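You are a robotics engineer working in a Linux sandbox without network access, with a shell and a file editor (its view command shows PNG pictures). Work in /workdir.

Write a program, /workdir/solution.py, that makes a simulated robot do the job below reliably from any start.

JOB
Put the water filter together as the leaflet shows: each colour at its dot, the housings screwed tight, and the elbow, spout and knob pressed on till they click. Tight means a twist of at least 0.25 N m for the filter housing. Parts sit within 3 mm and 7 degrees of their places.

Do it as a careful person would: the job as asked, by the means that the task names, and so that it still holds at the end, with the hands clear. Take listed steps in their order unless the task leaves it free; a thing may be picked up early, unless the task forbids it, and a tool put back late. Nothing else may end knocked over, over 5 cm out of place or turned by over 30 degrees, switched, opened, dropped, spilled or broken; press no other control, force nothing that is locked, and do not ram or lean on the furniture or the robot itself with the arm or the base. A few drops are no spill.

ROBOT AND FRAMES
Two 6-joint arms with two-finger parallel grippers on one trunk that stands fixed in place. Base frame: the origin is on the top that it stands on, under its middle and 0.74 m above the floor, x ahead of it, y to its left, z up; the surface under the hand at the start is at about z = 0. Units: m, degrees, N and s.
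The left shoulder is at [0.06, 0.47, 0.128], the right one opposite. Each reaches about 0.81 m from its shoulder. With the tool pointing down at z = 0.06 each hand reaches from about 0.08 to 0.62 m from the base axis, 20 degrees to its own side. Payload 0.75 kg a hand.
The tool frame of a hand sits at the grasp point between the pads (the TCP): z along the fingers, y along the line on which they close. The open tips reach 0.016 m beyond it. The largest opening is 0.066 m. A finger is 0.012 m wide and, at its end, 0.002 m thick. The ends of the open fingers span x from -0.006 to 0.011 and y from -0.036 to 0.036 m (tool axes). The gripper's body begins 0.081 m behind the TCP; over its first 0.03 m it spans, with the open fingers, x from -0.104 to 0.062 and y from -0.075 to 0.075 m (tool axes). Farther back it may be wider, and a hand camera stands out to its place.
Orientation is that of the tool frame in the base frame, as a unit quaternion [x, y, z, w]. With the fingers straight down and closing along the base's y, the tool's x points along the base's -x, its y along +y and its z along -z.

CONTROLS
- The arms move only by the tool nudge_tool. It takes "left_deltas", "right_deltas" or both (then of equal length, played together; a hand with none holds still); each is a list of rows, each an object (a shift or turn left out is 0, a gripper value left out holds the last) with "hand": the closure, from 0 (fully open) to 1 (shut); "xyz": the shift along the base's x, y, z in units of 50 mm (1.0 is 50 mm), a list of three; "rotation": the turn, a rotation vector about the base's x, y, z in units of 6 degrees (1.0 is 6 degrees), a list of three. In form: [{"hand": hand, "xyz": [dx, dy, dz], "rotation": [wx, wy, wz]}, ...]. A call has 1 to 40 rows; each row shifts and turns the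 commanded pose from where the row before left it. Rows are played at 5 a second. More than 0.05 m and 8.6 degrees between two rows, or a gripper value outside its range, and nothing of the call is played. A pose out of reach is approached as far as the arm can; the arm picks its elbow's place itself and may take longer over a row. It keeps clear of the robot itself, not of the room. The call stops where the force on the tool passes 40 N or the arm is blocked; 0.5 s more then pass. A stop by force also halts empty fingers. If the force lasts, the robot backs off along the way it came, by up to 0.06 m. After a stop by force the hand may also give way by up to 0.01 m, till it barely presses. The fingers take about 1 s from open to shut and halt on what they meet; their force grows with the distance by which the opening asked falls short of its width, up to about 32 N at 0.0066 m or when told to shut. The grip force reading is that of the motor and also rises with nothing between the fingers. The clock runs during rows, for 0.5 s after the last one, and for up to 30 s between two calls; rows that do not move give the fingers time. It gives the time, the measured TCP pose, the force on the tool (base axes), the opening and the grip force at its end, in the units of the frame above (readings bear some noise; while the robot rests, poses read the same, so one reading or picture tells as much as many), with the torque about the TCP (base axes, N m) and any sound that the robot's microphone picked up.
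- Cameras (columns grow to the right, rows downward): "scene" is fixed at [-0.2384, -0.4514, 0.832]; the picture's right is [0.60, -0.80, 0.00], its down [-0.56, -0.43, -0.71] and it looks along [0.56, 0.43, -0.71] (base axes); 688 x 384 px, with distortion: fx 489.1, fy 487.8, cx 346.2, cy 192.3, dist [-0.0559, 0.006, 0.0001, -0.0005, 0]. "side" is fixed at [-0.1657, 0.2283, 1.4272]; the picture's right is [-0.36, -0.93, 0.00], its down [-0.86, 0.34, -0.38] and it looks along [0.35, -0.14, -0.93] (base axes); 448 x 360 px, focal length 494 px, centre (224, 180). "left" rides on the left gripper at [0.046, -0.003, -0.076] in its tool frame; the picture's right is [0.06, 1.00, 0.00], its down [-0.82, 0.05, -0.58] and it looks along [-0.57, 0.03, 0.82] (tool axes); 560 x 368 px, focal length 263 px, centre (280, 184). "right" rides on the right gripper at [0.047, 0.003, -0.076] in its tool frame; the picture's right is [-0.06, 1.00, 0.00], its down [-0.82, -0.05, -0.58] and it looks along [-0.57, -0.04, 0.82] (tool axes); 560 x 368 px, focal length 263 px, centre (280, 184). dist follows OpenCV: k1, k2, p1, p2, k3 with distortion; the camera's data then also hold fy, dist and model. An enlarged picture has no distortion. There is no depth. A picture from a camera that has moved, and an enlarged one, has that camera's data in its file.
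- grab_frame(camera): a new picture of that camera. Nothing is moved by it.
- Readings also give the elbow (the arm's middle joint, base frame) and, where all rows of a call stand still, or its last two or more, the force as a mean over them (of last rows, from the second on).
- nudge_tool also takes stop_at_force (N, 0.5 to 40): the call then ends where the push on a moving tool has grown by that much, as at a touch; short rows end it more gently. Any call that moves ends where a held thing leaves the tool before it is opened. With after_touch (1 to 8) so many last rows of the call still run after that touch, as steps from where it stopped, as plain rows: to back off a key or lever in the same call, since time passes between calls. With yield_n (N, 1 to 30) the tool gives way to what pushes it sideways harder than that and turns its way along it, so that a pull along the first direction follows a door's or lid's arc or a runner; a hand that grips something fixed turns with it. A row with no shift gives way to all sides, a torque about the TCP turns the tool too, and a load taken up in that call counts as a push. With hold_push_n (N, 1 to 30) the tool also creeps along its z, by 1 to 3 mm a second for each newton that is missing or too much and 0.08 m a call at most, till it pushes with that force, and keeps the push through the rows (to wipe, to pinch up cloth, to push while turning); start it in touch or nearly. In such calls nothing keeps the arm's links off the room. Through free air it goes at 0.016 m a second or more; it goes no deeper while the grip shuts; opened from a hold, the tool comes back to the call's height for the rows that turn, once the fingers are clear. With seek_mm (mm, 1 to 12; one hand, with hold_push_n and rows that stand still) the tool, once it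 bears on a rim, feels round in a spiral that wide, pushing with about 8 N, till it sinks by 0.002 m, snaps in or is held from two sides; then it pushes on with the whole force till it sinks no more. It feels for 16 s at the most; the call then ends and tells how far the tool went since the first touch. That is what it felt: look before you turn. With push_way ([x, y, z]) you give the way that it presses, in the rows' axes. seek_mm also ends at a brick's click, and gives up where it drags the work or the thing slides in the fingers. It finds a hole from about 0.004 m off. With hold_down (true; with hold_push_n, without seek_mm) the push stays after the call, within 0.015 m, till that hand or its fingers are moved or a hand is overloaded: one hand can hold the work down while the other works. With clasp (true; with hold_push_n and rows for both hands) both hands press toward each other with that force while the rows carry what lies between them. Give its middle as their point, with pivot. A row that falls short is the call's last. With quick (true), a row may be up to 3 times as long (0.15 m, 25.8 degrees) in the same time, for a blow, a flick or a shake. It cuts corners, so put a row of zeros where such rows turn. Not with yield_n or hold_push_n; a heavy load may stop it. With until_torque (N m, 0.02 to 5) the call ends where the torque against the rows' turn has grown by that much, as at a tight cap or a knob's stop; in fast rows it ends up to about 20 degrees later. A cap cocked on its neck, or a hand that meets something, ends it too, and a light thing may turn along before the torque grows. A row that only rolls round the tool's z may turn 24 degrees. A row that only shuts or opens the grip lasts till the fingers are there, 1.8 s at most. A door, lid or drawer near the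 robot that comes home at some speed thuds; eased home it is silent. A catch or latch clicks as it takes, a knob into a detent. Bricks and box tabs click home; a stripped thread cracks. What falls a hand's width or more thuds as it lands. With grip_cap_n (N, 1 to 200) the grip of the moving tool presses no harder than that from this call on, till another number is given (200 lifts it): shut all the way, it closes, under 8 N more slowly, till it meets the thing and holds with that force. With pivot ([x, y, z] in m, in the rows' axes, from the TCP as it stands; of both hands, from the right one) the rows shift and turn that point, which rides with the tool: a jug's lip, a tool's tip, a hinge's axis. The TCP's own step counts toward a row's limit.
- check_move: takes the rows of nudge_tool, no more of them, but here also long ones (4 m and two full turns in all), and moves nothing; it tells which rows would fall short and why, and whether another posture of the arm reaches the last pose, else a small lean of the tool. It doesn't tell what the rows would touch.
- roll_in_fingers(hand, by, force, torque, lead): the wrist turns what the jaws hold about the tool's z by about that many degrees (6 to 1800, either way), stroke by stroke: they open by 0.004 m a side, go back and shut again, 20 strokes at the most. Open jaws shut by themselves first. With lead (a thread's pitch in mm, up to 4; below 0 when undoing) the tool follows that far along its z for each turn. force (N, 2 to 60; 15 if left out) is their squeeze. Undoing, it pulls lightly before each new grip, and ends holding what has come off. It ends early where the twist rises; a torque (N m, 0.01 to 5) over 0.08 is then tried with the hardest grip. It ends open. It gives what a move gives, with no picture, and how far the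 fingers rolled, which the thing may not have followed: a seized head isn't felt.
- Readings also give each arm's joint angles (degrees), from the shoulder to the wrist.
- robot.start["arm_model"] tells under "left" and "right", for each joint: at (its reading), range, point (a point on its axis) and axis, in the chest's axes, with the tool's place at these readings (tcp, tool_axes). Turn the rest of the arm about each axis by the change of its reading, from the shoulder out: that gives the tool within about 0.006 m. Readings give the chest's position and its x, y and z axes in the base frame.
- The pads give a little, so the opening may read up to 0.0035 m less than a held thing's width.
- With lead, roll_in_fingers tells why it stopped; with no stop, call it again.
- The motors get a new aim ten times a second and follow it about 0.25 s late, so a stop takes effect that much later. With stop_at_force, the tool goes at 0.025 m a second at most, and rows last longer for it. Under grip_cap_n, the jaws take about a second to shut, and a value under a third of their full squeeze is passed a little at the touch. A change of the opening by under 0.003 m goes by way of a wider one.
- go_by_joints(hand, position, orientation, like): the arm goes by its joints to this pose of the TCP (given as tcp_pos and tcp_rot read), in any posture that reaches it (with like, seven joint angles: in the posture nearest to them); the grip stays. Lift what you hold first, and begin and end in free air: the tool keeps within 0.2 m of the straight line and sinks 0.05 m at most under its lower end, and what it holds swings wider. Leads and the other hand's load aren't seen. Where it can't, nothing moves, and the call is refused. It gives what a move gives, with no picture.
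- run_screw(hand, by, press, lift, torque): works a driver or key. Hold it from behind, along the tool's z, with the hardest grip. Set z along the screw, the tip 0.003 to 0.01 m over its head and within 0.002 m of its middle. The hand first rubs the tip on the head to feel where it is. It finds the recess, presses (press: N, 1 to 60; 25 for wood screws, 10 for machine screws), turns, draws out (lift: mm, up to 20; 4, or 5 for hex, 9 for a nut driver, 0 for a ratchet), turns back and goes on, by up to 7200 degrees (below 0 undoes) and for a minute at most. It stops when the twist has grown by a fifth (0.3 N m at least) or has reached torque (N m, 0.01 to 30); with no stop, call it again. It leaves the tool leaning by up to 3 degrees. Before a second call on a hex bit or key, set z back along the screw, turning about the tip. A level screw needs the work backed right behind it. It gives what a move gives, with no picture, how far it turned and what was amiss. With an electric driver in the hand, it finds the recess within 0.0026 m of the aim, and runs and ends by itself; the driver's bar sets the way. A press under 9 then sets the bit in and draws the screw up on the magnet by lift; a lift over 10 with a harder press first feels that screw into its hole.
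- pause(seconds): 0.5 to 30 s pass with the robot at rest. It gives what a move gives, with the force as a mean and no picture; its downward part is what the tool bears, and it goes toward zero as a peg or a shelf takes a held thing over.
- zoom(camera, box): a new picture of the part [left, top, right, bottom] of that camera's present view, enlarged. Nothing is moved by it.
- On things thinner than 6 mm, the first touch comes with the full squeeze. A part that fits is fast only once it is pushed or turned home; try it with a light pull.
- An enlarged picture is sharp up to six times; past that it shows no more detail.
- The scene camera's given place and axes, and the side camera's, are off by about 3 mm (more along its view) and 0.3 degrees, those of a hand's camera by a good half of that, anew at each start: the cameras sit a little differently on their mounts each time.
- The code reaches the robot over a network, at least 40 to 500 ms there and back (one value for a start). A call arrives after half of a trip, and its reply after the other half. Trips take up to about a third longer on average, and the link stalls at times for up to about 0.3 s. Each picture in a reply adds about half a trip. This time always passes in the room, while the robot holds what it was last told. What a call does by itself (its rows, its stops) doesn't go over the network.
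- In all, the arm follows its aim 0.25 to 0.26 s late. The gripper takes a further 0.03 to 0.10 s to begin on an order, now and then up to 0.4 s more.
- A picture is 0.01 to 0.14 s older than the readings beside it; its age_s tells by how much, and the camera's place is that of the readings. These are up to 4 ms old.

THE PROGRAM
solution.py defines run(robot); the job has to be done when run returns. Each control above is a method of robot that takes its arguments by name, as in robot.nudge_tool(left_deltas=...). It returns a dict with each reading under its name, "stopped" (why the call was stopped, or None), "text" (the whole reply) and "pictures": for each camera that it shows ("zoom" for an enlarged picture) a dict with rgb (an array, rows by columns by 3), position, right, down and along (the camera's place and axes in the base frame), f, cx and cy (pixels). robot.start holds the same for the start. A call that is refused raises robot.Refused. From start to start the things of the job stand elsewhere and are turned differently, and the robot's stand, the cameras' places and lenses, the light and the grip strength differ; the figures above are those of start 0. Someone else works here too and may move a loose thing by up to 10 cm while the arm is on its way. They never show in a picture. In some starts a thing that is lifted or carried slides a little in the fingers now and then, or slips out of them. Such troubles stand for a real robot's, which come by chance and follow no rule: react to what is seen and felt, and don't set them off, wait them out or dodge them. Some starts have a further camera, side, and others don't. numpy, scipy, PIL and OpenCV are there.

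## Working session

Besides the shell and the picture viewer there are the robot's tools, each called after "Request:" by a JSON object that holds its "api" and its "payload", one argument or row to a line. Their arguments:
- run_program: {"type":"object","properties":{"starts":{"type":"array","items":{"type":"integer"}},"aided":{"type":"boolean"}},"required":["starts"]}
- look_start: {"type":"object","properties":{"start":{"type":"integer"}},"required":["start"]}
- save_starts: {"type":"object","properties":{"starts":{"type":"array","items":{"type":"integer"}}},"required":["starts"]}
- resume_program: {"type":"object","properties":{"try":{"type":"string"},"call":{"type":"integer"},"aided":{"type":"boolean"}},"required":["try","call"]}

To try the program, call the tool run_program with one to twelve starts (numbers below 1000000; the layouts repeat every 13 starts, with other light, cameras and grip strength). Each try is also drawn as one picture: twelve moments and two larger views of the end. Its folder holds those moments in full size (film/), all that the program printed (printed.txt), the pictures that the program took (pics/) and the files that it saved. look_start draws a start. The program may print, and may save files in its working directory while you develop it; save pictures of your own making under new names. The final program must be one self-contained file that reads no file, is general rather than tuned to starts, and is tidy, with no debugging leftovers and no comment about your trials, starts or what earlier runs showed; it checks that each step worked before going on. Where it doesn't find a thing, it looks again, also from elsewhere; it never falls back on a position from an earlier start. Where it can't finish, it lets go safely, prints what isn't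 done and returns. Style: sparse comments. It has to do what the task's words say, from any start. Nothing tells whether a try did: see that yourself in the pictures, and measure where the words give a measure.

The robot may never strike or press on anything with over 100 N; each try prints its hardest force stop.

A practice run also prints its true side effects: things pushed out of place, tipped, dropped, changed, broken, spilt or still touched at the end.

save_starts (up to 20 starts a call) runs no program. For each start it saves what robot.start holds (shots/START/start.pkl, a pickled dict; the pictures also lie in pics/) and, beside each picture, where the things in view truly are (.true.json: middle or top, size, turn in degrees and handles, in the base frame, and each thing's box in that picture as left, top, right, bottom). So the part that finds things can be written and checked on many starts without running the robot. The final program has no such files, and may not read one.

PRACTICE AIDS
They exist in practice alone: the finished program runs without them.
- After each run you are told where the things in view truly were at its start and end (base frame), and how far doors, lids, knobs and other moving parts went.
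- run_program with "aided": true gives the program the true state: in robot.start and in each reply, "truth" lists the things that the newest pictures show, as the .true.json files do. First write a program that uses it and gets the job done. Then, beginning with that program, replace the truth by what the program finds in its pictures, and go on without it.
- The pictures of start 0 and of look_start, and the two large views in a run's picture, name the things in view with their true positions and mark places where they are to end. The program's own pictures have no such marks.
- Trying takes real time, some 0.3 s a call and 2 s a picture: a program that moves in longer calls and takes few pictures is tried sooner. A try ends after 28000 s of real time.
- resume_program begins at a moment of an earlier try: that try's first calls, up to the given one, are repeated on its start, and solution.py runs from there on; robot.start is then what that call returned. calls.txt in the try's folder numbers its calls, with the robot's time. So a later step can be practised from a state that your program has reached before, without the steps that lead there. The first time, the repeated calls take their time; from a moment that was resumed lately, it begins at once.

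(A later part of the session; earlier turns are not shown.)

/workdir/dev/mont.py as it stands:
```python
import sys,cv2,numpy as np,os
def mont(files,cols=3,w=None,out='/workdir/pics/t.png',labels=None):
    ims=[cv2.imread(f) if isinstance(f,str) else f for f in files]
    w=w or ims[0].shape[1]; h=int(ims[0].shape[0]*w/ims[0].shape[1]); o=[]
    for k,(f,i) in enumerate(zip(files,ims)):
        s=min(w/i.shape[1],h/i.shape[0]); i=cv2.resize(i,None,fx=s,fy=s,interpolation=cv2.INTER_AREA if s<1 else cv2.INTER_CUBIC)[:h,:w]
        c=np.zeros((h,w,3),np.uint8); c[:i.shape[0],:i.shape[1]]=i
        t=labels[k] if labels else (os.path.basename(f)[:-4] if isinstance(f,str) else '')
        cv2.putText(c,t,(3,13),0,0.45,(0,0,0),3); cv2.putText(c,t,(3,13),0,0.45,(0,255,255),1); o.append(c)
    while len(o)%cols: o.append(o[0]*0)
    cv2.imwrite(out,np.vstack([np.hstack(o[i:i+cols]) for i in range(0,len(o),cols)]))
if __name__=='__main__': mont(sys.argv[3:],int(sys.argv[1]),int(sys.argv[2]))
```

```bash
mkdir -p /workdir/dev/src; cd /workdir/dev/src; cat > a_geom.py <<'EOF'
"""Assembles the water filter: finds each part, fits a model to its edges, and sets it in its place."""
import itertools

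import cv2
import numpy as np
from scipy.spatial.transform import Rotation

cv2.setNumThreads(1)

MM = 1e-3
DEG = np.pi / 180
UP = np.array([0.0, 0.0, 1.0])
norm = np.linalg.norm


class Trouble(Exception):
    """A step did not go as it should."""


# ---------------------------------------------------------------- geometry

def pose(R=None, p=(0, 0, 0)):
    T = np.eye(4)
    T[:3, 3] = p
    if R is not None:
        T[:3, :3] = R
    return T


def inv(T):
    return pose(T[:3, :3].T, -T[:3, :3].T @ T[:3, 3])


def apply(T, points):
    return np.asarray(points) @ T[:3, :3].T + T[:3, 3]


def moved(T, shift):
    return pose(T[:3, :3], T[:3, 3] + shift)


def rot(vector):
    return cv2.Rodrigues(np.asarray(vector, float))[0]


def rot_y(angle):
    c, s = np.cos(angle), np.sin(angle)
    return np.array([[c, 0, s], [0, 1, 0], [-s, 0, c]])


def rot_z(angle):
    c, s = np.cos(angle), np.sin(angle)
    return np.array([[c, -s, 0], [s, c, 0], [0, 0, 1]])


def rot_vector(R):
    return Rotation.from_matrix(R).as_rotvec()


def exp_pose(x):
    return pose(rot(x[3:]), x[:3])


def log_pose(T):
    return np.r_[T[:3, 3], rot_vector(T[:3, :3])]


def unit(v):
    return v / (norm(v, axis=-1, keepdims=True) + 1e-12)


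def angle_between(a, b):
    return np.arccos(np.clip(unit(a) @ unit(b), -1, 1))


def heading(v):
    return np.arctan2(v[1], v[0])


def wrap(angle):
    return (angle + np.pi) % (2 * np.pi) - np.pi


def tipped(azimuth, tilt):
    """Rotation that leans z, and with it x, by tilt toward the azimuth."""
    return rot_z(azimuth) @ rot_y(tilt)


def downward(azimuth, pitch):
    """Tool orientation: fingers down, leaning by pitch toward the azimuth of the tool's -x."""
    return rot_z(azimuth) @ rot_y(np.pi - pitch)


def circle(count):
    a = np.linspace(0, 2 * np.pi, count, endpoint=False)
    return np.c_[np.cos(a), np.sin(a), 0 * a]


def along(a, b, count):
    return a + np.outer((np.arange(count) + 0.5) / count, np.subtract(b, a))


EOF
cat > b_shapes.py <<'EOF'
# ---------------------------------------------------------------- models

ANY = (np.nan,) * 3
TABLE, WOOD, PLATE, GREY = (120, 120, 125), (140, 100, 62), (188, 187, 182), (102, 103, 108)
BLACK, WHITE, BLUE, RED = (28, 28, 27), (192, 189, 180), (40, 85, 160), (160, 35, 25)
YELLOW, GREEN, ORANGE, BRASS = (205, 160, 30), (45, 135, 50), (200, 90, 25), (150, 108, 32)


class Shape:
    """Upright cones (x, y, z0, z1, r0, r1, bore, colour), a box and a bent tube; given in mm."""

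    def __init__(self, cones=(), box=None, tube=None, colour=ANY):
        self.colour = np.array(colour, float)
        self.cones = np.array([c[:7] for c in cones], float).reshape(-1, 7) * MM
        self.tints = np.array([c[7] if len(c) > 7 else colour for c in cones], float).reshape(-1, 3)
        self.box = None if box is None else np.array(box) * MM
        self.tube = np.zeros((0, 4)) if tube is None else np.array(tube) * MM
        hull = [[x, y, z] + r * circle(16) for x, y, z0, z1, r0, r1, _ in self.cones for z, r in ((z0, r0), (z1, r1))]
        hull += [self.tube[:, :3] + np.outer(self.tube[:, 3], d) for d in np.r_[np.eye(3), -np.eye(3)]]
        if box is not None:
            hull.append(np.array(list(itertools.product((-1, 1), (-1, 1), (0, 1)))) * self.box)
        self.hull = np.vstack(hull)
        self.height = self.cones[:, 3].max() if box is None else self.box[2]
        self.radius = self.cones[:, 4:6].max() if box is None else norm(self.box[:2])
        self.middle = np.array([0, 0, self.height / 2])
        self.reach = norm(self.hull - self.middle, axis=1).max()

    def cast(self, origin, rays, up):
        """Depth and shaded colour of the first surface along each ray."""
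        depth, colour = np.full(len(rays), np.inf), np.zeros((len(rays), 3))
        rows = np.arange(len(rays))

        def take(t, rise, tints):
            i = t.argmin(1)
            near = t[rows, i] < depth
            depth[near] = t[rows, i][near]
            colour[near] = (tints[i] * (0.7 + 0.3 * rise[rows, i])[:, None])[near]

        with np.errstate(all='ignore'):
            if len(self.cones):
                x, y, z0, z1, r0, r1, bore = self.cones.T
                ox, oy, (dx, dy, dz) = origin[0] - x, origin[1] - y, rays.T[:, :, None]
                flat, cross, off = dx * dx + dy * dy, ox * dx + oy * dy, ox * ox + oy * oy
                slope = (r1 - r0) / (z1 - z0)
                r = r0 + slope * (origin[2] - z0)
                a, b = flat - (slope * dz) ** 2, cross - r * slope * dz
                t = (-b - np.sqrt(b * b - a * (off - r * r))) / a
                z = origin[2] + t * dz
                rise = ((ox + t * dx) * up[0] + (oy + t * dy) * up[1]) / r0 - slope * up[2]
                take(np.where((z > z0) & (z < z1) & (t > 0), t, np.inf), rise / np.hypot(1, slope), self.tints)
                above = origin[2] > z1
                t = (np.where(above, z1, z0) - origin[2]) / dz
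                spot = np.hypot(ox + t * dx, oy + t * dy)
                hit = (spot < np.where(above, r1, r0)) & (t > 0)
                inner = (-cross + np.sqrt(cross * cross - flat * (off - bore * bore))) / flat
                z = origin[2] + inner * dz
                t = np.where(spot < bore, np.where((z > z0) & (z < z1), inner, np.inf), t)
                take(np.where(hit, t, np.inf), np.where(spot < bore, -0.8, np.where(above, up[2], -up[2])), self.tints)
            if len(self.tube):
                centres, r = self.tube[:, :3] - origin, self.tube[:, 3]
                a, b = (rays * rays).sum(1)[:, None], rays @ centres.T
                t = (b - np.sqrt(b * b - a * ((centres * centres).sum(1) - r * r))) / a
                take(np.where(t > 0, t, np.inf), 0 * b + 0.2, np.tile(self.colour, (len(r), 1)))
            if self.box is not None:
                low, high = (self.box * [-1, -1, 0] - origin) / rays, (self.box - origin) / rays
                enter = np.minimum(low, high)
                t = enter.max(1)
                t = np.where((t > 0) & (t < np.maximum(low, high).min(1)), t, np.inf)
                take(t[:, None], 1.0 * (enter.argmax(1) == 2)[:, None], self.colour[None])
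        return depth, colour

    def outline(self, origin):
        """Points and tangents of all lines that may show as edges from the origin."""
        points, tangents, rims = [], [], set()

        def line(a, b, count):
            points.append(along(a, b, count))
            tangents.append(np.tile(unit(b - a), (count, 1)))

        ring = circle(24 if self.box is not None else 36)
        for x, y, z0, z1, r0, r1, bore in self.cones:
            rims |= {(x, y, z1, r1), (x, y, z1, bore)}
            if z1 - z0 > 0.5 * MM:
                rims |= {(x, y, z0, r0), (x, y, z0, bore)}
            if z1 - z0 > 3 * MM:
                to = origin - [x, y, z0]
                spread = np.arccos(np.clip((r0 + (r1 - r0) * to[2] / (z1 - z0)) / norm(to[:2]), -1, 1))
                for a in (heading(to) + spread, heading(to) - spread):
                    out = rot_z(a)[:, 0]
                    line([x, y, z0] + r0 * out, [x, y, z1] + r1 * out, int(np.clip((z1 - z0) / r0 * 5, 1, 14)))
        for x, y, z, r in sorted(rims):
            if r > 0:
                points.append([x, y, z] + r * ring)
                tangents.append(ring[:, [1, 0, 2]] * [-1, 1, 0])
        if len(self.tube):
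            way = unit(np.gradient(self.tube[:, :3], axis=0))
            out = unit(np.cross(way, self.tube[:, :3] - origin)) * self.tube[:, 3:]
            points += [self.tube[:, :3] + out, self.tube[:, :3] - out]
            tangents += [way, way]
        if self.box is not None:
            corners = self.box * [[1, 1, 1], [-1, 1, 1], [-1, -1, 1], [1, -1, 1]]
            for a, b in zip(corners, np.roll(corners, 1, 0)):
                line(a + 0.04 * (b - a), b + 0.04 * (a - b), int(72 * norm(b - a) / (4 * self.box[:2].sum()) + 1))
        return np.vstack(points), np.vstack(tangents)


BOSSES = [np.array([x, 31.0, 27.0]) * MM for x in (-85, 0, 85)]
DOTS = [(GREEN, -72, -42, 5.6), (ORANGE, 72, -42, 5.6), (BLUE, 85, -10, 6.8), ((45, 45, 45), 0, -10, 6.8)]


def base_shape():
    cones = [(x, y, 27, 27.2, r, r, 0, colour) for colour, x, y, r in DOTS] + [(0, -42, 27, 39.7, 4.7, 4.7, 0, BRASS)]
    for x in (-85, 0, 85):
        cones += [(x, 31, 27, 38, 22.5, 22.5, 0, GREY), (x, 31, 38, 39.5, 22.5, 21, 0, GREY),
                  (x, 31, 39.5, 60.8, 5.85, 5.85, 0, GREY), (x, 31, 60.8, 62, 5.85, 4.65, 0, GREY)]
    cones += [(x, -42, 27, 42.2, 11.7, 11.3, 7.4, GREY) for x in (-100, 100)]
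    return Shape(cones, box=(134.1, 69.2, 27), colour=PLATE)


def tube_shape(radius, height, bore, colour):
    return Shape([(0, 0, 0, height, radius, radius, bore)], colour=colour)


def spout_neck():
    arc = np.linspace(0, np.pi, 22)
    return ([(0, 0, z, 4) for z in np.linspace(34, 85, 20)[:-1]]
            + [(20 - 20 * np.cos(a), 0, 85 + 20 * np.sin(a), 4) for a in arc] + [(40, 0, z, 4) for z in (82, 79)])


BASE = base_shape()
BOARD = Shape(box=(150, 400, 12), colour=WOOD)
SHAPES = {
    'seal': tube_shape(27.5, 5, 23.2, BLACK),
    'washer': tube_shape(15, 6, 6.4, RED),
    'sediment cartridge': tube_shape(18, 62, 6.5, WHITE),
    'carbon cartridge': tube_shape(18, 62, 6.5, BLACK),
    'mineral cartridge': tube_shape(18, 62, 6.5, BLUE),
    'cap': tube_shape(22, 12, 0, YELLOW),
    'housing': Shape([(0, 0, 0, 10, 26, 26, 0), (0, 0, 10, 70, 25.5, 25.5, 0, ANY), (0, 0, 70, 89, 27, 27, 0)], colour=BLUE),
    'flow limiter': tube_shape(7, 18, 2.5, GREEN),
    'check valve': tube_shape(7, 18, 2.5, ORANGE),
    'elbow': Shape([(0, 0, 0, 34, 15, 15, 0)], tube=[(x, 0, 25, 4.6) for x in np.arange(16, 36, 2.5)], colour=WHITE),
    'spout': Shape([(0, 0, 0, 30, 15, 15, 0)], tube=spout_neck()),
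    'knob': tube_shape(13.5, 17, 0, BLACK),
}


class Thing:
    def __init__(self, kind, T):
        self.kind, self.T = kind, T
        self.shape = {'base': BASE, 'board': BOARD}.get(kind) or SHAPES[kind]
        self.seat = None
        self.score = 0.0

    @property
    def centre(self):
        return apply(self.T, self.shape.middle)

    @property
    def axis(self):
        return self.T[:3, 2]

    def cast(self, origin, rays):
        return self.shape.cast(apply(inv(self.T), origin), rays @ self.T[:3, :3], self.T[2, :3])


def cast(things, origin, rays):
    """Depth, colour and the index of the thing that each ray meets first (-1: none)."""
    depth, colour, which = np.full(len(rays), np.inf), np.full((len(rays), 3), np.nan), np.full(len(rays), -1)
    ways = unit(rays)
    for i, thing in enumerate(things):
        to = thing.centre - origin
        near = np.flatnonzero(to @ to - np.maximum(ways @ to, 0) ** 2 < thing.shape.reach ** 2)
        if len(near):
            t, c = thing.cast(origin, rays[near])
            first = t < depth[near]
            depth[near[first]], colour[near[first]], which[near[first]] = t[first], c[first], i
    table = (which < 0) & (rays[:, 2] < -1e-3)
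    depth[table], colour[table] = -origin[2] / rays[table, 2], TABLE
    return depth, colour, which


EOF
cat > c_kin.py <<'EOF'
# ---------------------------------------------------------------- the arms' geometry

SIDES = ('left', 'right')
SHOULDER = {'left': np.array([0.06, 0.47, 0.128]), 'right': np.array([0.06, -0.47, 0.128])}
UPPER, FORE, HAND = np.array([0.06, 0, 0.3]), 0.3, 0.1997
JOINT_LOW = np.array([-170, -100, 22, -170, 14, -170]) * DEG
JOINT_HIGH = np.array([170, 66, 168, 170, 122, 170]) * DEG
OPEN = 0.066
TIP = np.array([0.0025, 0, 0.016])


def chain(side, q):
    """Poses of the upper arm, the forearm and the tool."""
    upper = pose(rot_z(q[0]) @ rot_y(q[1]), SHOULDER[side])
    fore = pose(upper[:3, :3] @ rot_y(q[2]) @ rot_z(q[3]), apply(upper, UPPER))
    R = fore[:3, :3] @ rot_y(q[4]) @ rot_z(q[5])
    return upper, fore, pose(R, apply(fore, UP * FORE) + R[:, 2] * HAND)


def joint_axes(links):
    upper, fore, tool = links
    wrist = apply(fore, UP * FORE)
    return (np.array([upper[:3, 3]] * 2 + [fore[:3, 3]] * 2 + [wrist] * 2),
            np.array([UP, upper[:3, 1], upper[:3, 1], fore[:3, 2], fore[:3, 1], tool[:3, 2]]))


def joints_for(side, T):
    w = T[:3, 3] - T[:3, 2] * HAND - SHOULDER[side]
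    d, length, crook = norm(w), norm(UPPER), np.arctan2(UPPER[0], UPPER[2])
    a = np.arccos(np.clip((length ** 2 + d * d - FORE ** 2) / (2 * length * d), -1, 1))
    b = np.arccos(np.clip((d * d - length ** 2 - FORE ** 2) / (2 * FORE * length), -1, 1))
    q = [heading(w), np.arctan2(norm(w[:2]), w[2]) - a - crook, b + crook]
    M = (rot_z(q[0]) @ rot_y(q[1] + q[2])).T @ T[:3, :3]
    return np.array(q + [heading(M[:, 2]), np.arccos(np.clip(M[2, 2], -1, 1)), np.arctan2(M[2, 1], -M[2, 0])])


def gravity_torque(side, q):
    links = chain(side, q)
    points, axes = joint_axes(links)
    torque = np.zeros(6)
    for mass, link, spot, n in zip((0.8, 0.9, 0.9), links, (UPPER / 2, UP * FORE / 2, (-0.012, 0, -0.11)), (2, 4, 6)):
        lever = apply(link, spot) - points[:n]
        torque[:n] += 9.8 * mass * (axes[:n, 1] * lever[:, 0] - axes[:n, 0] * lever[:, 1])
    return torque


def mirrored(rows):
    return np.array([(x, s * y, z, r) for x, y, z, r in rows for s in ((1, -1) if y else (1,))], float) * MM


# Spheres (x, y, z, r) that cover the links; the fingers' y counts outward from their pads.
UPPER_BALLS = mirrored([(0, 22, z, 34) for z in (120, 180, 240, 295)] + [(60, 22, 300, 36)])
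FORE_BALLS = mirrored([(0, 0, z, 46) for z in (50, 110, 170, 230, 295)])
HAND_BALLS = mirrored([(0, 0, z, 42) for z in (-190, -160, -130)] + [(x, y, -97, 17) for x in (-16, 14) for y in (0, 30, 60)]
                      + [(x, 12, z, 17) for x, z in ((-55, -118), (-86, -98), (-86, -122))] + [(48, 0, -82, 16), (32, 0, -98, 14)])
FINGER_BALLS = mirrored([(x, 1.2, 14.8, 1.2) for x in (-1.6, 2.5, 6.6)] + [(x, 2.6, 7, 2.2) for x in (-3.2, 2.5, 7.8)]
                        + [(x, 4.4, -3, 3) for x in (-6, 2, 10)] + [(x, 6.8, -15, 4) for x in (-9, 2, 12)]
                        + [(x, 9.5, -28, 5.5) for x in (-12, 13)] + [(x, 13, -43, 9) for x in (-14, 0, 16)]
                        + [(x, 17, -63, 14) for x in (-11, 13)])
FINGER_HULLS = [np.array(h) * MM for h in (
    [(8, -0.6, 17), (-3, -0.6, 17), (8, 2.5, 17), (-24, 4, -45), (24, 4, -45), (25, 18, -45), (-24, 18, -45)],
    [(x, y, z) for x, z in ((24, -28), (30, -38), (-5, -45), (20, -60), (-24, -70)) for y in (2, 34)])]


def finger_balls(gap):
    return FINGER_BALLS + np.outer(np.sign(FINGER_BALLS[:, 1]), [0, gap / 2, 0, 0])


def placed(T, balls):
    return np.c_[apply(T, balls[:, :3]), balls[:, 3]]


def arm_balls(side, q, gap):
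    upper, fore, tool = chain(side, q)
    return np.vstack([placed(upper, UPPER_BALLS), placed(fore, FORE_BALLS), placed(tool, HAND_BALLS),
                      placed(tool, finger_balls(gap))])


class Calibration:
    """Kalman filter for what the readings miss: joint offsets, sag, camera mounts; and the base's place."""

    def __init__(self):
        names = ('left', 'right', 'scene', 'side')
        self.camera = {name: slice(6 * i, 6 * i + 6) for i, name in enumerate(names)}
        self.offset = {'left': slice(24, 30), 'right': slice(30, 36)}
        self.sag = {'left': slice(36, 40), 'right': slice(40, 44)}
        self.base = slice(44, 47)
        self.x = np.zeros(47)
        self.x[36:44] = np.tile([-0.02, -0.14, -0.2, -0.27], 2) * DEG
        self.P = np.diag(np.r_[np.tile([1.5 * MM] * 3 + [0.25 * DEG] * 3, 2),
                               np.tile([2.5 * MM] * 2 + [5 * MM] + [0.3 * DEG] * 3, 2),
                               np.full(12, 2.5 * DEG), np.tile([0.03, 0.08, 0.15, 0.2], 2) * DEG, 1, 1, 1] ** 2)

    def bend(self, side, q, x=None):
        x = self.x if x is None else x
        return x[self.offset[side]] + np.r_[0, x[self.sag[side]], 0] * gravity_torque(side, q)

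    def tool(self, side, q, x=None):
        return chain(side, q + self.bend(side, q, x))[2]

    def base_pose(self, x=None):
        bx, by, yaw = (self.x if x is None else x)[self.base]
        return pose(rot_z(yaw), (bx, by, BOARD.height))

    def free_base(self, T, spread):
        self.x[self.base] = T[0, 3], T[1, 3], heading(T[:3, 0])
        self.P[self.base, :] = self.P[:, self.base] = 0
        self.P[self.base, self.base] = np.diag([spread, spread, spread / 0.1]) ** 2

    def update(self, error, noise, states, gate=np.inf):
        """Drives error(x) to zero; returns False, and changes nothing, if it is too unlikely."""
        states = np.r_[tuple(states)]
        x = self.x
        for _ in range(3):
            e = error(x)
            J = np.zeros((len(e), len(x)))
            for i in states:
                J[:, i] = (error(x + 1e-5 * (np.arange(len(x)) == i)) - e) / 1e-5
            S = J @ self.P @ J.T + noise
            K = self.P @ J.T @ np.linalg.inv(S)
            innovation = e + J @ (self.x - x)
            x, last = self.x - K @ innovation, x
            if norm(x - last) < 2e-3:
                break
        self.surprise = innovation @ np.linalg.solve(S, innovation)
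        if self.surprise > gate:
            return False
        self.x, self.P = x, self.P - K @ S @ K.T
        return True


EOF
cat > d_view.py <<'EOF'
# ---------------------------------------------------------------- pictures and edge fitting

def tone(rgb):
    """Log brightness and two log colour ratios."""
    r, g, b = np.moveaxis(np.log(rgb + 10), -1, 0)
    return np.log(rgb.max(-1) + 10), r - g, b - g


def likeness(rgb, colour, shades=(-0.3, 0.25)):
    """0 to 1: how well rgb passes for the colour, in light or shade; 1 for an unknown colour."""
    (light, u, v), (light0, u0, v0) = tone(rgb), tone(np.asarray(colour, np.float32))
    size = np.hypot(u0, v0) + 1e-3
    du, dv = u - u0, v - v0
    deep, hue = (du * u0 + dv * v0) / size, (du * v0 - dv * u0) / size
    shade = light - light0 - np.clip(light - light0, *shades)
    like = np.exp(-0.5 * ((deep / (0.13 + 0.17 * size)) ** 2 + (hue / (0.13 + 0.08 * size)) ** 2 + (shade / 0.25) ** 2))
    return np.nan_to_num(like, nan=1.0)


class View:
    """A picture without distortion, with the pixels that the robot hides and the camera's corrected pose."""

    def __init__(self, picture, camera, calibration, mount=None):
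        rgb = np.asarray(picture['rgb'])
        self.f, self.centre = picture['f'], np.array([picture['cx'], picture['cy']]) - 0.5
        if 'dist' in picture:
            def matrix(fy):
                return np.array([[self.f, 0, self.centre[0]], [0, fy, self.centre[1]], [0, 0, 1]])
            rgb = cv2.undistort(rgb, matrix(picture.get('fy', self.f)), np.array(picture['dist'], float), None, matrix(self.f))
        self.rgb, self.gain = np.ascontiguousarray(rgb), np.ones(3, np.float32)
        self.size = np.array(rgb.shape[1::-1])
        self.hidden = np.zeros(rgb.shape[:2], np.uint8)
        u, _, v = np.linalg.svd(np.array([picture['right'], picture['down'], picture['along']]).T)
        self.given = pose(u @ v, picture['position'])
        self.camera, self.calibration, self.mount = camera, calibration, mount
        self.q = None if mount is None else joints_for(camera, self.given @ inv(mount))
        self.refresh()

    def pose_for(self, x):
        given = self.given if self.q is None else self.calibration.tool(self.camera, self.q, x) @ self.mount
        return given @ exp_pose(x[self.calibration.camera[self.camera]])

    def refresh(self):
        self.T = self.pose_for(self.calibration.x)
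        self.origin = self.T[:3, 3]

    def project(self, points):
        p = (points - self.origin) @ self.T[:3, :3]
        return p[..., :2] / np.maximum(p[..., 2:], 1e-3) * self.f + self.centre, p[..., 2]

    def rays(self, uv):
        return np.concatenate([(uv - self.centre) / self.f, np.ones(uv.shape[:-1] + (1,))], -1) @ self.T[:3, :3].T

    def on_level(self, uv, z):
        rays = self.rays(uv)
        return self.origin + rays * (z - self.origin[2]) / np.minimum(rays[..., 2:], -1e-3)

    def sample(self, uv):
        uv = uv.astype(np.float32)
        flat = uv.reshape(len(uv), -1, 2)
        rgb = cv2.remap(self.rgb, flat, None, cv2.INTER_LINEAR, borderMode=cv2.BORDER_REPLICATE)
        return rgb.reshape(uv.shape[:-1] + (3,)) * self.gain

    def shows(self, uv):
        inside = ((uv > 3) & (uv < self.size - 4)).all(-1)
        at = np.clip(uv, 0, self.size - 1).astype(int)
        return inside & (self.hidden[at[..., 1], at[..., 0]] == 0)

    def hide_balls(self, balls):
        uv, depth = self.project(balls[:, :3])
        for spot, z, r in zip(uv, depth, balls[:, 3]):
            if z > 1.5 * r and np.abs(spot).max() < 1e4:
                cv2.circle(self.hidden, tuple(spot.astype(int).tolist()), int((1.15 * r + 0.004) * self.f / z), 1, -1)

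    def hide_fingers(self, gap):
        tool = self.calibration.tool(self.camera, self.q)
        for hull, sign in itertools.product(FINGER_HULLS, (1, -1)):
            uv, _ = self.project(apply(tool, (hull + [0, gap / 2, 0]) * [1, sign, 1]))
            cv2.fillConvexPoly(self.hidden, cv2.convexHull(uv.astype(np.int32)), 1)

    def balance(self, things):
        """Takes out colour cast and exposure, by the table, the board and the base's plate."""
        uv = np.mgrid[6:self.size[0]:14, 6:self.size[1]:14].reshape(2, -1).T.astype(float)
        uv = uv[self.shows(uv)]
        rays = self.rays(uv)
        depth, colour, which = cast(things, self.origin, rays)
        spot = self.origin + rays * np.minimum(depth, 9)[:, None]
        flat = (spot[:, 0] > 0) & (spot[:, 0] < 0.56) & (np.abs(spot[:, 1]) < 0.55) & (spot[:, 2] < 0.0125)
        self.gain[:] = 1
        seen = self.sample(uv) + 1
        colour[flat] = np.where((seen[flat, 0] > 1.65 * seen[flat, 2])[:, None], WOOD, TABLE)
        known = flat | (colour == PLATE).all(1)
        if known.sum() > 12:
            ratio = np.log(colour[known] / seen[known])
            light = ratio.mean(1, keepdims=True)
            self.gain[:] = np.exp(np.median(ratio - light, 0) + np.percentile(light, 40))


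class Edges:
    """The edge points that a thing should show in a view, each with the colours to its two sides."""

    def __init__(self, view, thing, others):
        self.view = view
        points, tangents = thing.shape.outline(apply(inv(thing.T), view.origin))
        uv, depth = view.project(apply(thing.T, points))
        way = unit(view.project(apply(thing.T, points + 1e-4 * tangents))[0] - uv)
        normal = np.c_[way[:, 1], -way[:, 0]]
        self.scale = view.f / max(np.median(depth), 0.03)
        keep = (depth > 0.03) & view.shows(uv) & view.shows(uv + 3 * normal) & view.shows(uv - 3 * normal)
        points, uv, depth, normal = points[keep], uv[keep], depth[keep], normal[keep]
        step = max(1.0, self.scale * 0.4 * MM)
        rays = view.rays(uv + np.array([-0.3, 0.3, -2, 2])[:, None, None] * step * normal).reshape(-1, 3)
        t, colour, which = cast([thing] + others, view.origin, rays)
        t, colour, own = t.reshape(4, -1), colour.reshape(4, -1, 3), which.reshape(4, -1) == 0
        contrast = colour[1] - colour[0]
        rim = own[0] != own[1]
        fold = own[0] & own[1] & ((norm(contrast, axis=1) > 30) | (np.isnan(colour[0, :, 0]) != np.isnan(colour[1, :, 0])))
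        fold &= ~(norm(colour[3] - colour[2] - contrast, axis=1) > 0.45 * norm(contrast, axis=1))
        keep = (rim | fold) & (np.abs(np.minimum(t[0], t[1]) - depth) < 0.006)
        keep &= ~(rim & (norm(contrast, axis=1) < 12) & (colour[0].max(1) < 60))
        self.points, self.uv, self.normal, self.rim = points[keep], uv[keep], normal[keep], rim[keep]
        self.colours, self.own = colour[2:, keep].astype(np.float32), own[2:, keep]

    def __len__(self):
        return len(self.points)

    def match(self, a, b, rows=slice(None)):
        """0 to 1: how well the colours a and b, seen to the two sides, suit each edge."""
        expected, own = self.colours[:, rows, None], self.own[:, rows, None]
        want, got = expected[1] - expected[0], b - a
        strong, size = norm(want, axis=-1), norm(got, axis=-1)
        same_way = np.clip((want * got).sum(-1) / (strong * size + 1), 0, 1) ** 2
        score = np.minimum(1, size / np.clip(np.nan_to_num(0.4 * strong), 14, 36)) * np.where(strong > 50, same_way, 1)
        for seen, colour, mine in zip((a, b), expected, own):
            least = np.where(mine, 0.05, 0.6)
            score = score * (least + (1 - least) * np.sqrt(likeness(seen, colour, (-0.4, 0.3))))
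        return score

    def best_shift(self, reach):
        """The shift in the picture, within reach (m), under which the edges match best."""
        step = max(1.5, reach * self.scale / 8)
        span = np.arange(-8, 9) * min(step, reach * self.scale / 8)
        shifts = np.stack(np.meshgrid(span, span), -1).reshape(-1, 2)
        rows = slice(None, None, len(self) // 70 + 1)
        uv, across = self.uv[rows, None] + shifts, self.normal[rows, None] * step
        scores = self.match(self.view.sample(uv - across), self.view.sample(uv + across), rows).mean(0)
        return shifts[scores.argmax()], scores.max()

    def search(self, T, reach):
        """Looks across each edge for the best match within reach (px)."""
        self.uv, _ = self.view.project(apply(T, self.points))
        step = max(1.0, reach / 9)
        count = int(np.ceil(reach / step))
        offsets = np.arange(-count - 2, count + 3) * step
        seen = self.view.sample(self.uv[:, None] + offsets[:, None] * self.normal[:, None])
        slope = norm(seen[:, 3:-1] - seen[:, 1:-3], axis=-1)
        score = self.match(seen[:, :-4], seen[:, 4:]) * np.minimum(1, 0.3 + slope / (norm(seen[:, 4:] - seen[:, :-4], axis=-1) + 1))
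        score[:, 1:-1] *= (slope[:, 1:-1] >= slope[:, :-2]) & (slope[:, 1:-1] > slope[:, 2:])
        offsets, rows = offsets[2:-2], np.arange(len(self))
        i = 1 + (score * np.exp(-0.7 * (offsets / reach) ** 2))[:, 1:-1].argmax(1)
        a, b, c = slope[rows, i - 1], slope[rows, i], slope[rows, i + 1]
        found = offsets[i] + step * np.clip(0.5 * (a - c) / (a - 2 * b + c - 1e-6), -0.6, 0.6)
        self.target = (self.uv * self.normal).sum(1) + found
        self.weight = score[rows, i] * (score[rows, i] > 0.15)

    def linearise(self, T, pivot):
        """Misses (px), and their change with a shift of T and a turn about the pivot, in T's own axes."""
        uv, depth = self.view.project(apply(T, self.points))
        pull = np.c_[self.normal * self.view.f, -((uv - self.view.centre) * self.normal).sum(1)] / depth[:, None]
        pull = pull @ self.view.T[:3, :3].T @ T[:3, :3]
        self.miss = self.target - (uv * self.normal).sum(1)
        return self.miss, np.c_[pull, np.cross(self.points - pivot, pull)]


FREE = np.array([0.03, 0.03, 0.03, 0.3, 0.3, 0.3])


def fit(thing, views, others, reach, spread=FREE, anchor=None, make=Edges):
    """Moves the thing, by up to reach, onto its edges in the views. spread tells how far it may stray from
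    the anchor pose, in its own axes. Sets its score and returns the information about its pose."""
    pivot = thing.shape.middle
    anchor = moved(thing.T if anchor is None else anchor, 0) @ pose(None, pivot)
    prior = np.diag(1 / np.asarray(spread) ** 2)
    info, thing.score, thing.edges = np.zeros((6, 6)), 0.0, []
    for stage, share in enumerate((1, 0.7, 0.4, 0.2, 0)):
        if stage in (0, 2, 4):
            sets = [e for e in (make(view, thing, others) for view in views) if len(e) > 5]
        if not sets:
            return info
        for e in sets:
            e.blur = max(1.0, 0.45 * MM * e.scale) * (1 if len(sets) == 1 else 1.5)
            e.reach = max(reach * share * e.scale, 2 + e.blur)
            e.search(thing.T, e.reach)
        for _ in range(4):
            info, pull = np.zeros((6, 6)), np.zeros(6)
            for e in sets:
                miss, J = e.linearise(thing.T, pivot)
                weight = e.weight / (1 + (miss / (0.3 * e.reach)) ** 2) ** 2 / (0.3 * e.reach) ** 2
                info, pull = info + (J.T * weight) @ J, pull + J.T @ (weight * miss)
            middle = thing.T @ pose(None, pivot)
            step = np.linalg.solve(info + prior, pull + prior @ log_pose(inv(middle) @ anchor))
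            thing.T = middle @ exp_pose(step) @ pose(None, -pivot)
    thing.edges = sets
    thing.score = sum((e.weight * np.exp(-0.5 * (e.miss / e.blur) ** 2)).sum() for e in sets) / (sum(map(len, sets)) + 4)
    return info


class FingerEdges(Edges):
    """The outline of the open fingers' ends, in the tool's frame."""

    def __init__(self, view, tool, others):
        corners = np.array([(17.3, 9.8, -20), (7.2, 0.3, 16), (-2.2, 0, 16), (-14.7, 3.2, -20)]) * MM + [0, tool.gap / 2, 0]
        points, normals = [], []
        for sign in (1, -1):
            ends = corners * [1, sign, 1]
            uv = view.project(apply(tool.T, ends))[0]
            for i, count in enumerate((14, 10, 14)):
                way = unit(uv[i + 1] - uv[i])
                normal = np.array([way[1], -way[0]])
                points.append(along(ends[i], ends[i + 1], count + 2)[1:-1])
                normals.append(np.tile(normal * np.sign(normal @ (uv[i] - uv.mean(0))), (count, 1)))
        self.view, self.points, self.normal, self.scale = view, np.vstack(points), np.vstack(normals), view.f / 0.1

    def match(self, a, b, rows=slice(None)):
        return np.clip((b.max(-1) - a.max(-1) - 15) / 35, 0, 1) * (a.max(-1) < 75)


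EOF
```

```text
(no output)
```

```bash
cd /workdir/dev/src; cat > e_arm.py <<'EOF'
# ---------------------------------------------------------------- moving

class Obstacles:
    """Signed distances to the table, the walls, the leaflet, the robot's stand and the things."""

    def __init__(self, board, things, balls=()):
        posts = [(np.array([-0.005, 0, 0.3]), UP, 0.3, 0.06)]
        for x, y, _ in SHOULDER.values():
            posts += [(np.array([x, y, 0]), UP, 0.022, 0.102), (np.array([x, y, 0]), UP, 0.14, 0.072)]
        self.boxes = [(inv(board.T @ pose(rot_y(20 * DEG), (0.158, 0, 0)) @ pose(None, (0.05, 0, 0.15))), (0.05, 0.225, 0.17))]
        self.walls = apply(board.T, (0.375, 0.6, 0))[:2]
        balls = [np.reshape(balls, (-1, 4))]
        for thing in [board] + things:
            shape = thing.shape
            posts += [(apply(thing.T, (x, y, (z0 + z1) / 2)), thing.axis, (z1 - z0) / 2, max(r0, r1))
                      for x, y, z0, z1, r0, r1, _ in shape.cones if z1 - z0 > 0.5 * MM]
            balls.append(placed(thing.T, shape.tube[::2]))
            if shape.box is not None:
                self.boxes.append((inv(thing.T), shape.box))
        posts += [(b[:3], UP, 0.8 * b[3], b[3]) for b in np.vstack(balls)]
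        self.centre, self.axis, self.half, self.radius = (np.array(column) for column in zip(*posts))
        self.level, self.far = (self.centre * self.axis).sum(1), (self.centre ** 2).sum(1)

    def clearance(self, balls):
        p = balls[:, :3]
        h = p @ self.axis.T - self.level
        r = np.sqrt(np.maximum((p * p).sum(1)[:, None] - 2 * p @ self.centre.T + self.far - h * h, 0)) - self.radius
        h = np.abs(h) - self.half
        gaps = [np.where((h > 0) & (r > 0), np.hypot(h, r), np.maximum(h, r)).min(1), p[:, 2], (self.walls - p[:, :2]).min(1)]
        for T, half in self.boxes:
            d = np.abs(apply(T, p)) - half
            gaps.append(norm(np.maximum(d, 0), axis=1) + np.minimum(d.max(1), 0))
        return np.min(gaps, 0) - balls[:, 3]


class Arm:
    """One arm. Poses are true ones; joint angles are as read."""

    def __init__(self, side, rig):
        self.side, self.rig, self.calibration = side, rig, rig.calibration
        self.read(rig.robot.start)
        self.command, self.way = self.q.copy(), np.zeros(6)
        self.mount = inv(self.reading) @ View(rig.robot.start['pictures'][side], side, rig.calibration).given
        self.held = self.grasp = None

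    def read(self, reply):
        self.reading = pose(Rotation.from_quat(reply[self.side + '_tcp_rot']).as_matrix(), reply[self.side + '_tcp_pos'])
        self.q = joints_for(self.side, self.reading)
        self.gap, self.force = reply[self.side + '_finger_gap'], np.array(reply[self.side + '_force'])

    @property
    def T(self):
        return self.calibration.tool(self.side, self.q)

    def solve(self, T, exact=True):
        """The joint angles for a pose, or None if it is out of reach."""
        true = joints_for(self.side, T)
        q = true - self.calibration.x[self.calibration.offset[self.side]]
        if exact:
            q = true - self.calibration.bend(self.side, q)
        inside = (q > JOINT_LOW).all() and (q < JOINT_HIGH).all() and true[2] > JOINT_LOW[2] - 5 * DEG
        return q if inside and norm(T[:3, 3] - T[:3, 2] * HAND - SHOULDER[self.side]) < 0.604 else None

    def balls(self, q=None, gap=None):
        q = self.q if q is None else q
        return arm_balls(self.side, q + self.calibration.x[self.calibration.offset[self.side]], self.gap if gap is None else gap)

    def slack(self, q, way):
        """How far the command must lead each joint, against friction and weight, when it moves that way."""
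        load = gravity_torque(self.side, q)[1]
        return (np.array([0.22, 0.2 + 0.06 * load, 0.42, 0.12, 0.18, 0.25]) * way - [0, 0.08 * load - 0.2, 0.35, 0, 0, 0]) * DEG

    def rows(self, path, step):
        """Rows that carry the command along joint waypoints, in steps of at most that length."""
        far = np.abs(path[-1] - self.q).max() > 3 * DEG
        extra = 0 if far else self.command - self.q - self.slack(self.q, self.way)
        rows, before = [], self.q
        for q in path:
            self.way = np.clip(self.way + (q - before) / (0.08 * DEG), -1, 1)
            goal, before = q + self.slack(q, self.way) + extra, q
            for count in itertools.count(1):
                poses = [chain(self.side, self.command + (goal - self.command) * i / count)[2] for i in range(count + 1)]
                moves = np.array([np.r_[b[:3, 3] - a[:3, 3], rot_vector(b[:3, :3] @ a[:3, :3].T)] for a, b in zip(poses, poses[1:])])
                if norm(moves[:, :3], axis=1).max() < step and norm(moves[:, 3:], axis=1).max() < 8.4 * DEG:
                    break
            rows += [{'xyz': (m[:3] / 0.05).tolist(), 'rotation': (m[3:] / (6 * DEG)).tolist()} for m in moves]
            self.command = goal
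        return rows

    def play(self, rows, **options):
        for first in range(0, len(rows), 40):
            reply = self.rig.call('nudge_tool', **{self.side + '_deltas': rows[first:first + 40]}, **options)
            if reply['stopped']:
                self.command, self.way = self.q.copy(), np.zeros(6)
                break
        return reply

    def follow(self, path, step=0.048, **options):
        reply = self.play(self.rows(path, step), **options)
        if reply['stopped'] and 'stop_at_force' not in options:
            raise Trouble(f"the {self.side} arm was stopped: {reply['stopped']}")
        return reply

    def line(self, goal, step=0.02, **options):
        start = self.T
        count = int(norm(goal[:3, 3] - start[:3, 3]) / step + 1)
        turn = rot_vector(goal[:3, :3] @ start[:3, :3].T)
        path = [self.solve(pose(rot(turn * s) @ start[:3, :3], start[:3, 3] + s * (goal[:3, 3] - start[:3, 3])))
                for s in np.arange(1, count + 1) / count]
        if any(q is None for q in path):
            raise Trouble(f'the {self.side} arm cannot reach')
        return self.follow(path, **options)

    def settle(self, goal, point=TIP, across=0.5 * MM, height=1 * MM):
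        """Trims the joints till that point of the tool is where it would be at the goal; returns the miss."""
        for attempt in range(7):
            T = self.T
            miss = apply(goal, point) - apply(T, point)
            turn = rot_vector(goal[:3, :3] @ T[:3, :3].T)
            if attempt == 6 or (norm(miss[:2]) < across and abs(miss[2]) < height and norm(turn) < 2 * DEG):
                return miss
            origins, axes = joint_axes(chain(self.side, self.q + self.calibration.bend(self.side, self.q)))
            scale = 1 / np.array([across, across, height] + [2.5 * DEG] * 3)
            J = np.c_[np.cross(axes, apply(T, point) - origins), axes].T * scale[:, None]
            stiff = np.full(6, 1 / (5 * DEG) ** 2)
            for _ in range(3):
                dq = np.linalg.solve(J.T @ J + np.diag(stiff), J.T @ (np.r_[miss, turn] * scale))
                least = np.where(dq * self.way > 0, [0.12, 0.08, 0.4, 0, 0, 0.5], [0.3, 0.25, 0.7, 0, 0, 1]) * DEG
                stiff[np.abs(dq) < least] = 1e10
            self.follow([self.q + np.clip(dq, -2.9 * DEG, 2.9 * DEG)])

    def grip(self, gap, **options):
        self.play([{'hand': float(np.clip(1 - gap / OPEN, 0, 1))}], **options)

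    def clearance(self, q, obstacles, gap=None):
        balls = self.balls(q, gap)
        if self.held:
            tool = chain(self.side, q + self.calibration.x[self.calibration.offset[self.side]])[2]
            points = apply(tool @ self.grasp, self.held.shape.hull)
            balls = np.vstack([balls, np.c_[points, np.zeros(len(points))]])
        upper, hand = balls[:len(UPPER_BALLS):2], balls[len(UPPER_BALLS) + len(FORE_BALLS)::3]
        own = norm(upper[:, None, :3] - hand[:, :3], axis=2) - upper[:, 3:] - hand[:, 3]
        return min(obstacles.clearance(balls).min(), own.min())

    def raised(self, q, lift):
        """Joint angles with the fingertips that much higher; the tool leans out if the reach asks for it."""
        T = self.calibration.tool(self.side, q)
        hinge = np.cross(unit((T[:3, 3] - SHOULDER[self.side]) * [1, 1, 0]), UP)
        for lean in (0, 5, 10, -10, 20, -20, 30):
            found = self.solve(pose(rot(hinge * lean * DEG) @ T[:3, :3], T[:3, 3] + UP * lift))
            if found is not None and np.abs(found - q).max() < 90 * DEG:
                return found

    def route(self, goal, obstacles, margin=0.014):
        """Joint waypoints to the goal that keep clear of everything, as low as may be; or None."""
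        ends = [(self.calibration.tool(self.side, q)[:3, 3], self.clearance(q, obstacles)) for q in (self.q, goal)]

        def clear(a, b):
            count = int(np.abs((b - a) * [1, 1, 1, 0.5, 0.5, 0.3]).max() / (1.3 * DEG)) + 1
            for i in sorted(range(1, count + 1), key=lambda n: -(n & -n)):
                q = a + (b - a) * i / count
                here = chain(self.side, q + self.calibration.x[self.calibration.offset[self.side]])[2][:3, 3]
                need = min([margin] + [room - 0.003 + 0.15 * norm(here - end) for end, room in ends])
                if self.clearance(q, obstacles) < need:
                    return False
            return True

        if clear(self.q, goal):
            return [goal]
        for level in np.arange(0.06, 0.36, 0.03):
            vias = [self.raised(q, level - end[2]) if level > end[2] + 0.005 else q for q, (end, _) in zip((self.q, goal), ends)]
            if all(q is not None for q in vias) and clear(*vias) and clear(self.q, vias[0]) and clear(vias[1], goal):
                return [q for q in vias if q is not self.q and q is not goal] + [goal]
        chance = np.random.default_rng(0)
        for lift in (0.03, 0.08, 0.15):
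            a, b = (self.raised(q, lift) for q in (self.q, goal))
            a, b = a if a is not None and clear(self.q, a) else self.q, b if b is not None and clear(b, goal) else goal
            for _ in range(40):
                via = np.clip(a + (b - a) * chance.uniform(0, 1, 6) + chance.normal(0, 20 * DEG, 6), JOINT_LOW, JOINT_HIGH)
                if self.clearance(via, obstacles) > margin and clear(a, via) and clear(via, b):
                    return [a, via, b, goal]


EOF
cat > f_rig.py <<'EOF'
# ---------------------------------------------------------------- the robot and what it knows of the table

class Rig:
    def __init__(self, robot):
        self.robot, self.calibration = robot, Calibration()
        self.arms = {side: Arm(side, self) for side in SIDES}
        self.fixed = [name for name in ('scene', 'side') if name in robot.start['pictures']]
        self.board = self.base = None
        self.parts = []

    def call(self, name, **arguments):
        try:
            reply = getattr(self.robot, name)(**arguments)
        except self.robot.Refused as refusal:
            raise Trouble(f'{name} was refused: {refusal}') from None
        if 'left_tcp_pos' in reply:
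            for arm in self.arms.values():
                arm.read(reply)
                if arm.held:
                    arm.held.T = arm.T @ arm.grasp
        return reply

    def things(self, *without):
        return [t for t in [self.board, self.base] + self.parts if t is not None and t not in without]

    def other(self, arm):
        return self.arms['left' if arm.side == 'right' else 'right']

    def obstacles(self, arm, *without):
        return Obstacles(self.board, self.things(self.board, arm.held, *without), self.other(arm).balls()[::2])

    def picture(self, camera, box=None):
        if box is None:
            picture = self.call('grab_frame', camera=camera)['pictures'][camera]
        else:
            picture = self.call('zoom', camera=camera, box=[float(b) for b in box])['pictures']['zoom']
        arm = self.arms.get(camera)
        view = View(picture, camera, self.calibration, arm and arm.mount)
        for other in self.arms.values():
            if other is arm:
                view.hide_fingers(arm.gap)
                view.hide_balls(other.balls()[:len(UPPER_BALLS)])
            else:
                view.hide_balls(other.balls())
        view.balance(self.things())
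        return view


EOF
cd ..; cat > build.sh <<'EOF'
#!/bin/bash
cat /workdir/dev/src/[a-z]_*.py > /workdir/dev/sol.py
EOF
chmod +x build.sh; ./build.sh; cat > t1.py <<'EOF'
from sol import *
import pickle, json
from mont import mont
np.set_printoptions(suppress=True,linewidth=200,precision=3)
ims=[]
for s in range(13):
    st=pickle.load(open(f'../shots/{s}/start.pkl','rb'))
    v=View(st['pictures']['scene'],'scene',Calibration()); print(s,v.origin,v.T[:3,2],[ (st[h+'_tcp_pos']) for h in SIDES])
    v=View(st['pictures']['side'],'side',Calibration())
    im=v.rgb[:,:,::-1].copy(); im=cv2.resize(im,None,fx=2,fy=2,interpolation=cv2.INTER_CUBIC)
    B=pose(None,(0.32 if s in(2,4,6,12) else 0.37,0.015,0))
    T=B@pose(rot_y(20*DEG),(0.158,0,0))
    for P in (apply(T,[(0,-.225,0),(0,.225,0),(0,.225,.32),(0,-.225,.32)]),apply(B,[(-.15,-.4,.012),(.15,-.4,.012),(.15,.4,.012),(-.15,.4,.012)])):
        cv2.polylines(im,[((v.project(P)[0]+.5)*2).astype(np.int32)],True,(0,0,255),1)
    ims.append(im)
mont(ims[:12],4,450,labels=[str(i) for i in range(12)])
EOF
python3 t1.py
```

```text
0 [-0.238 -0.451  0.832] [ 0.563  0.428 -0.707] [[0.3463, 0.0647, 0.2291], [0.2915, -0.2018, 0.3053]]
1 [-0.261  0.458  0.916] [ 0.496 -0.462 -0.736] [[0.394, 0.4684, 0.2017], [0.3232, -0.357, 0.3186]]
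2 [ 0.519 -0.599  0.869] [-0.246  0.51  -0.824] [[0.2882, 0.007, 0.2302], [0.2566, -0.3309, 0.358]]
3 [ 0.563 -1.052  1.042] [-0.217  0.667 -0.713] [[0.3945, 0.4685, 0.2021], [0.2622, -0.3266, 0.3497]]
4 [-0.198  0.485  0.958] [ 0.487 -0.403 -0.775] [[0.2875, 0.0106, 0.2289], [0.288, -0.3037, 0.2966]]
5 [ 0.53  -0.788  0.806] [-0.236  0.606 -0.759] [[0.287, 0.0212, 0.2291], [0.3113, -0.2802, 0.2996]]
6 [-0.249 -0.628  0.908] [ 0.494  0.479 -0.726] [[0.3957, 0.47, 0.2605], [0.3433, -0.4857, 0.2679]]
7 [ 0.523 -0.667  0.822] [-0.238  0.582 -0.778] [[0.3507, 0.0401, 0.2303], [0.2722, -0.2266, 0.311]]
8 [ 0.425 -1.138  0.876] [-0.052  0.793 -0.608] [[0.3946, 0.472, 0.2017], [0.3012, -0.2914, 0.3412]]
9 [-0.299 -0.636  0.686] [ 0.656  0.526 -0.541] [[0.2868, 0.0262, 0.2294], [0.3238, -0.2645, 0.2953]]
10 [-0.203 -0.788  1.128] [ 0.42   0.538 -0.731] [[0.3959, 0.4687, 0.2857], [0.335, -0.4344, 0.292]]
11 [-0.225 -0.616  1.184] [ 0.441  0.453 -0.775] [[0.396, 0.4704, 0.2992], [0.2916, -0.3008, 0.3046]]
12 [-0.135 -0.511  0.943] [ 0.468  0.437 -0.768] [[0.3965, 0.4698, 0.3046], [0.3628, -0.4706, 0.3113]]
```

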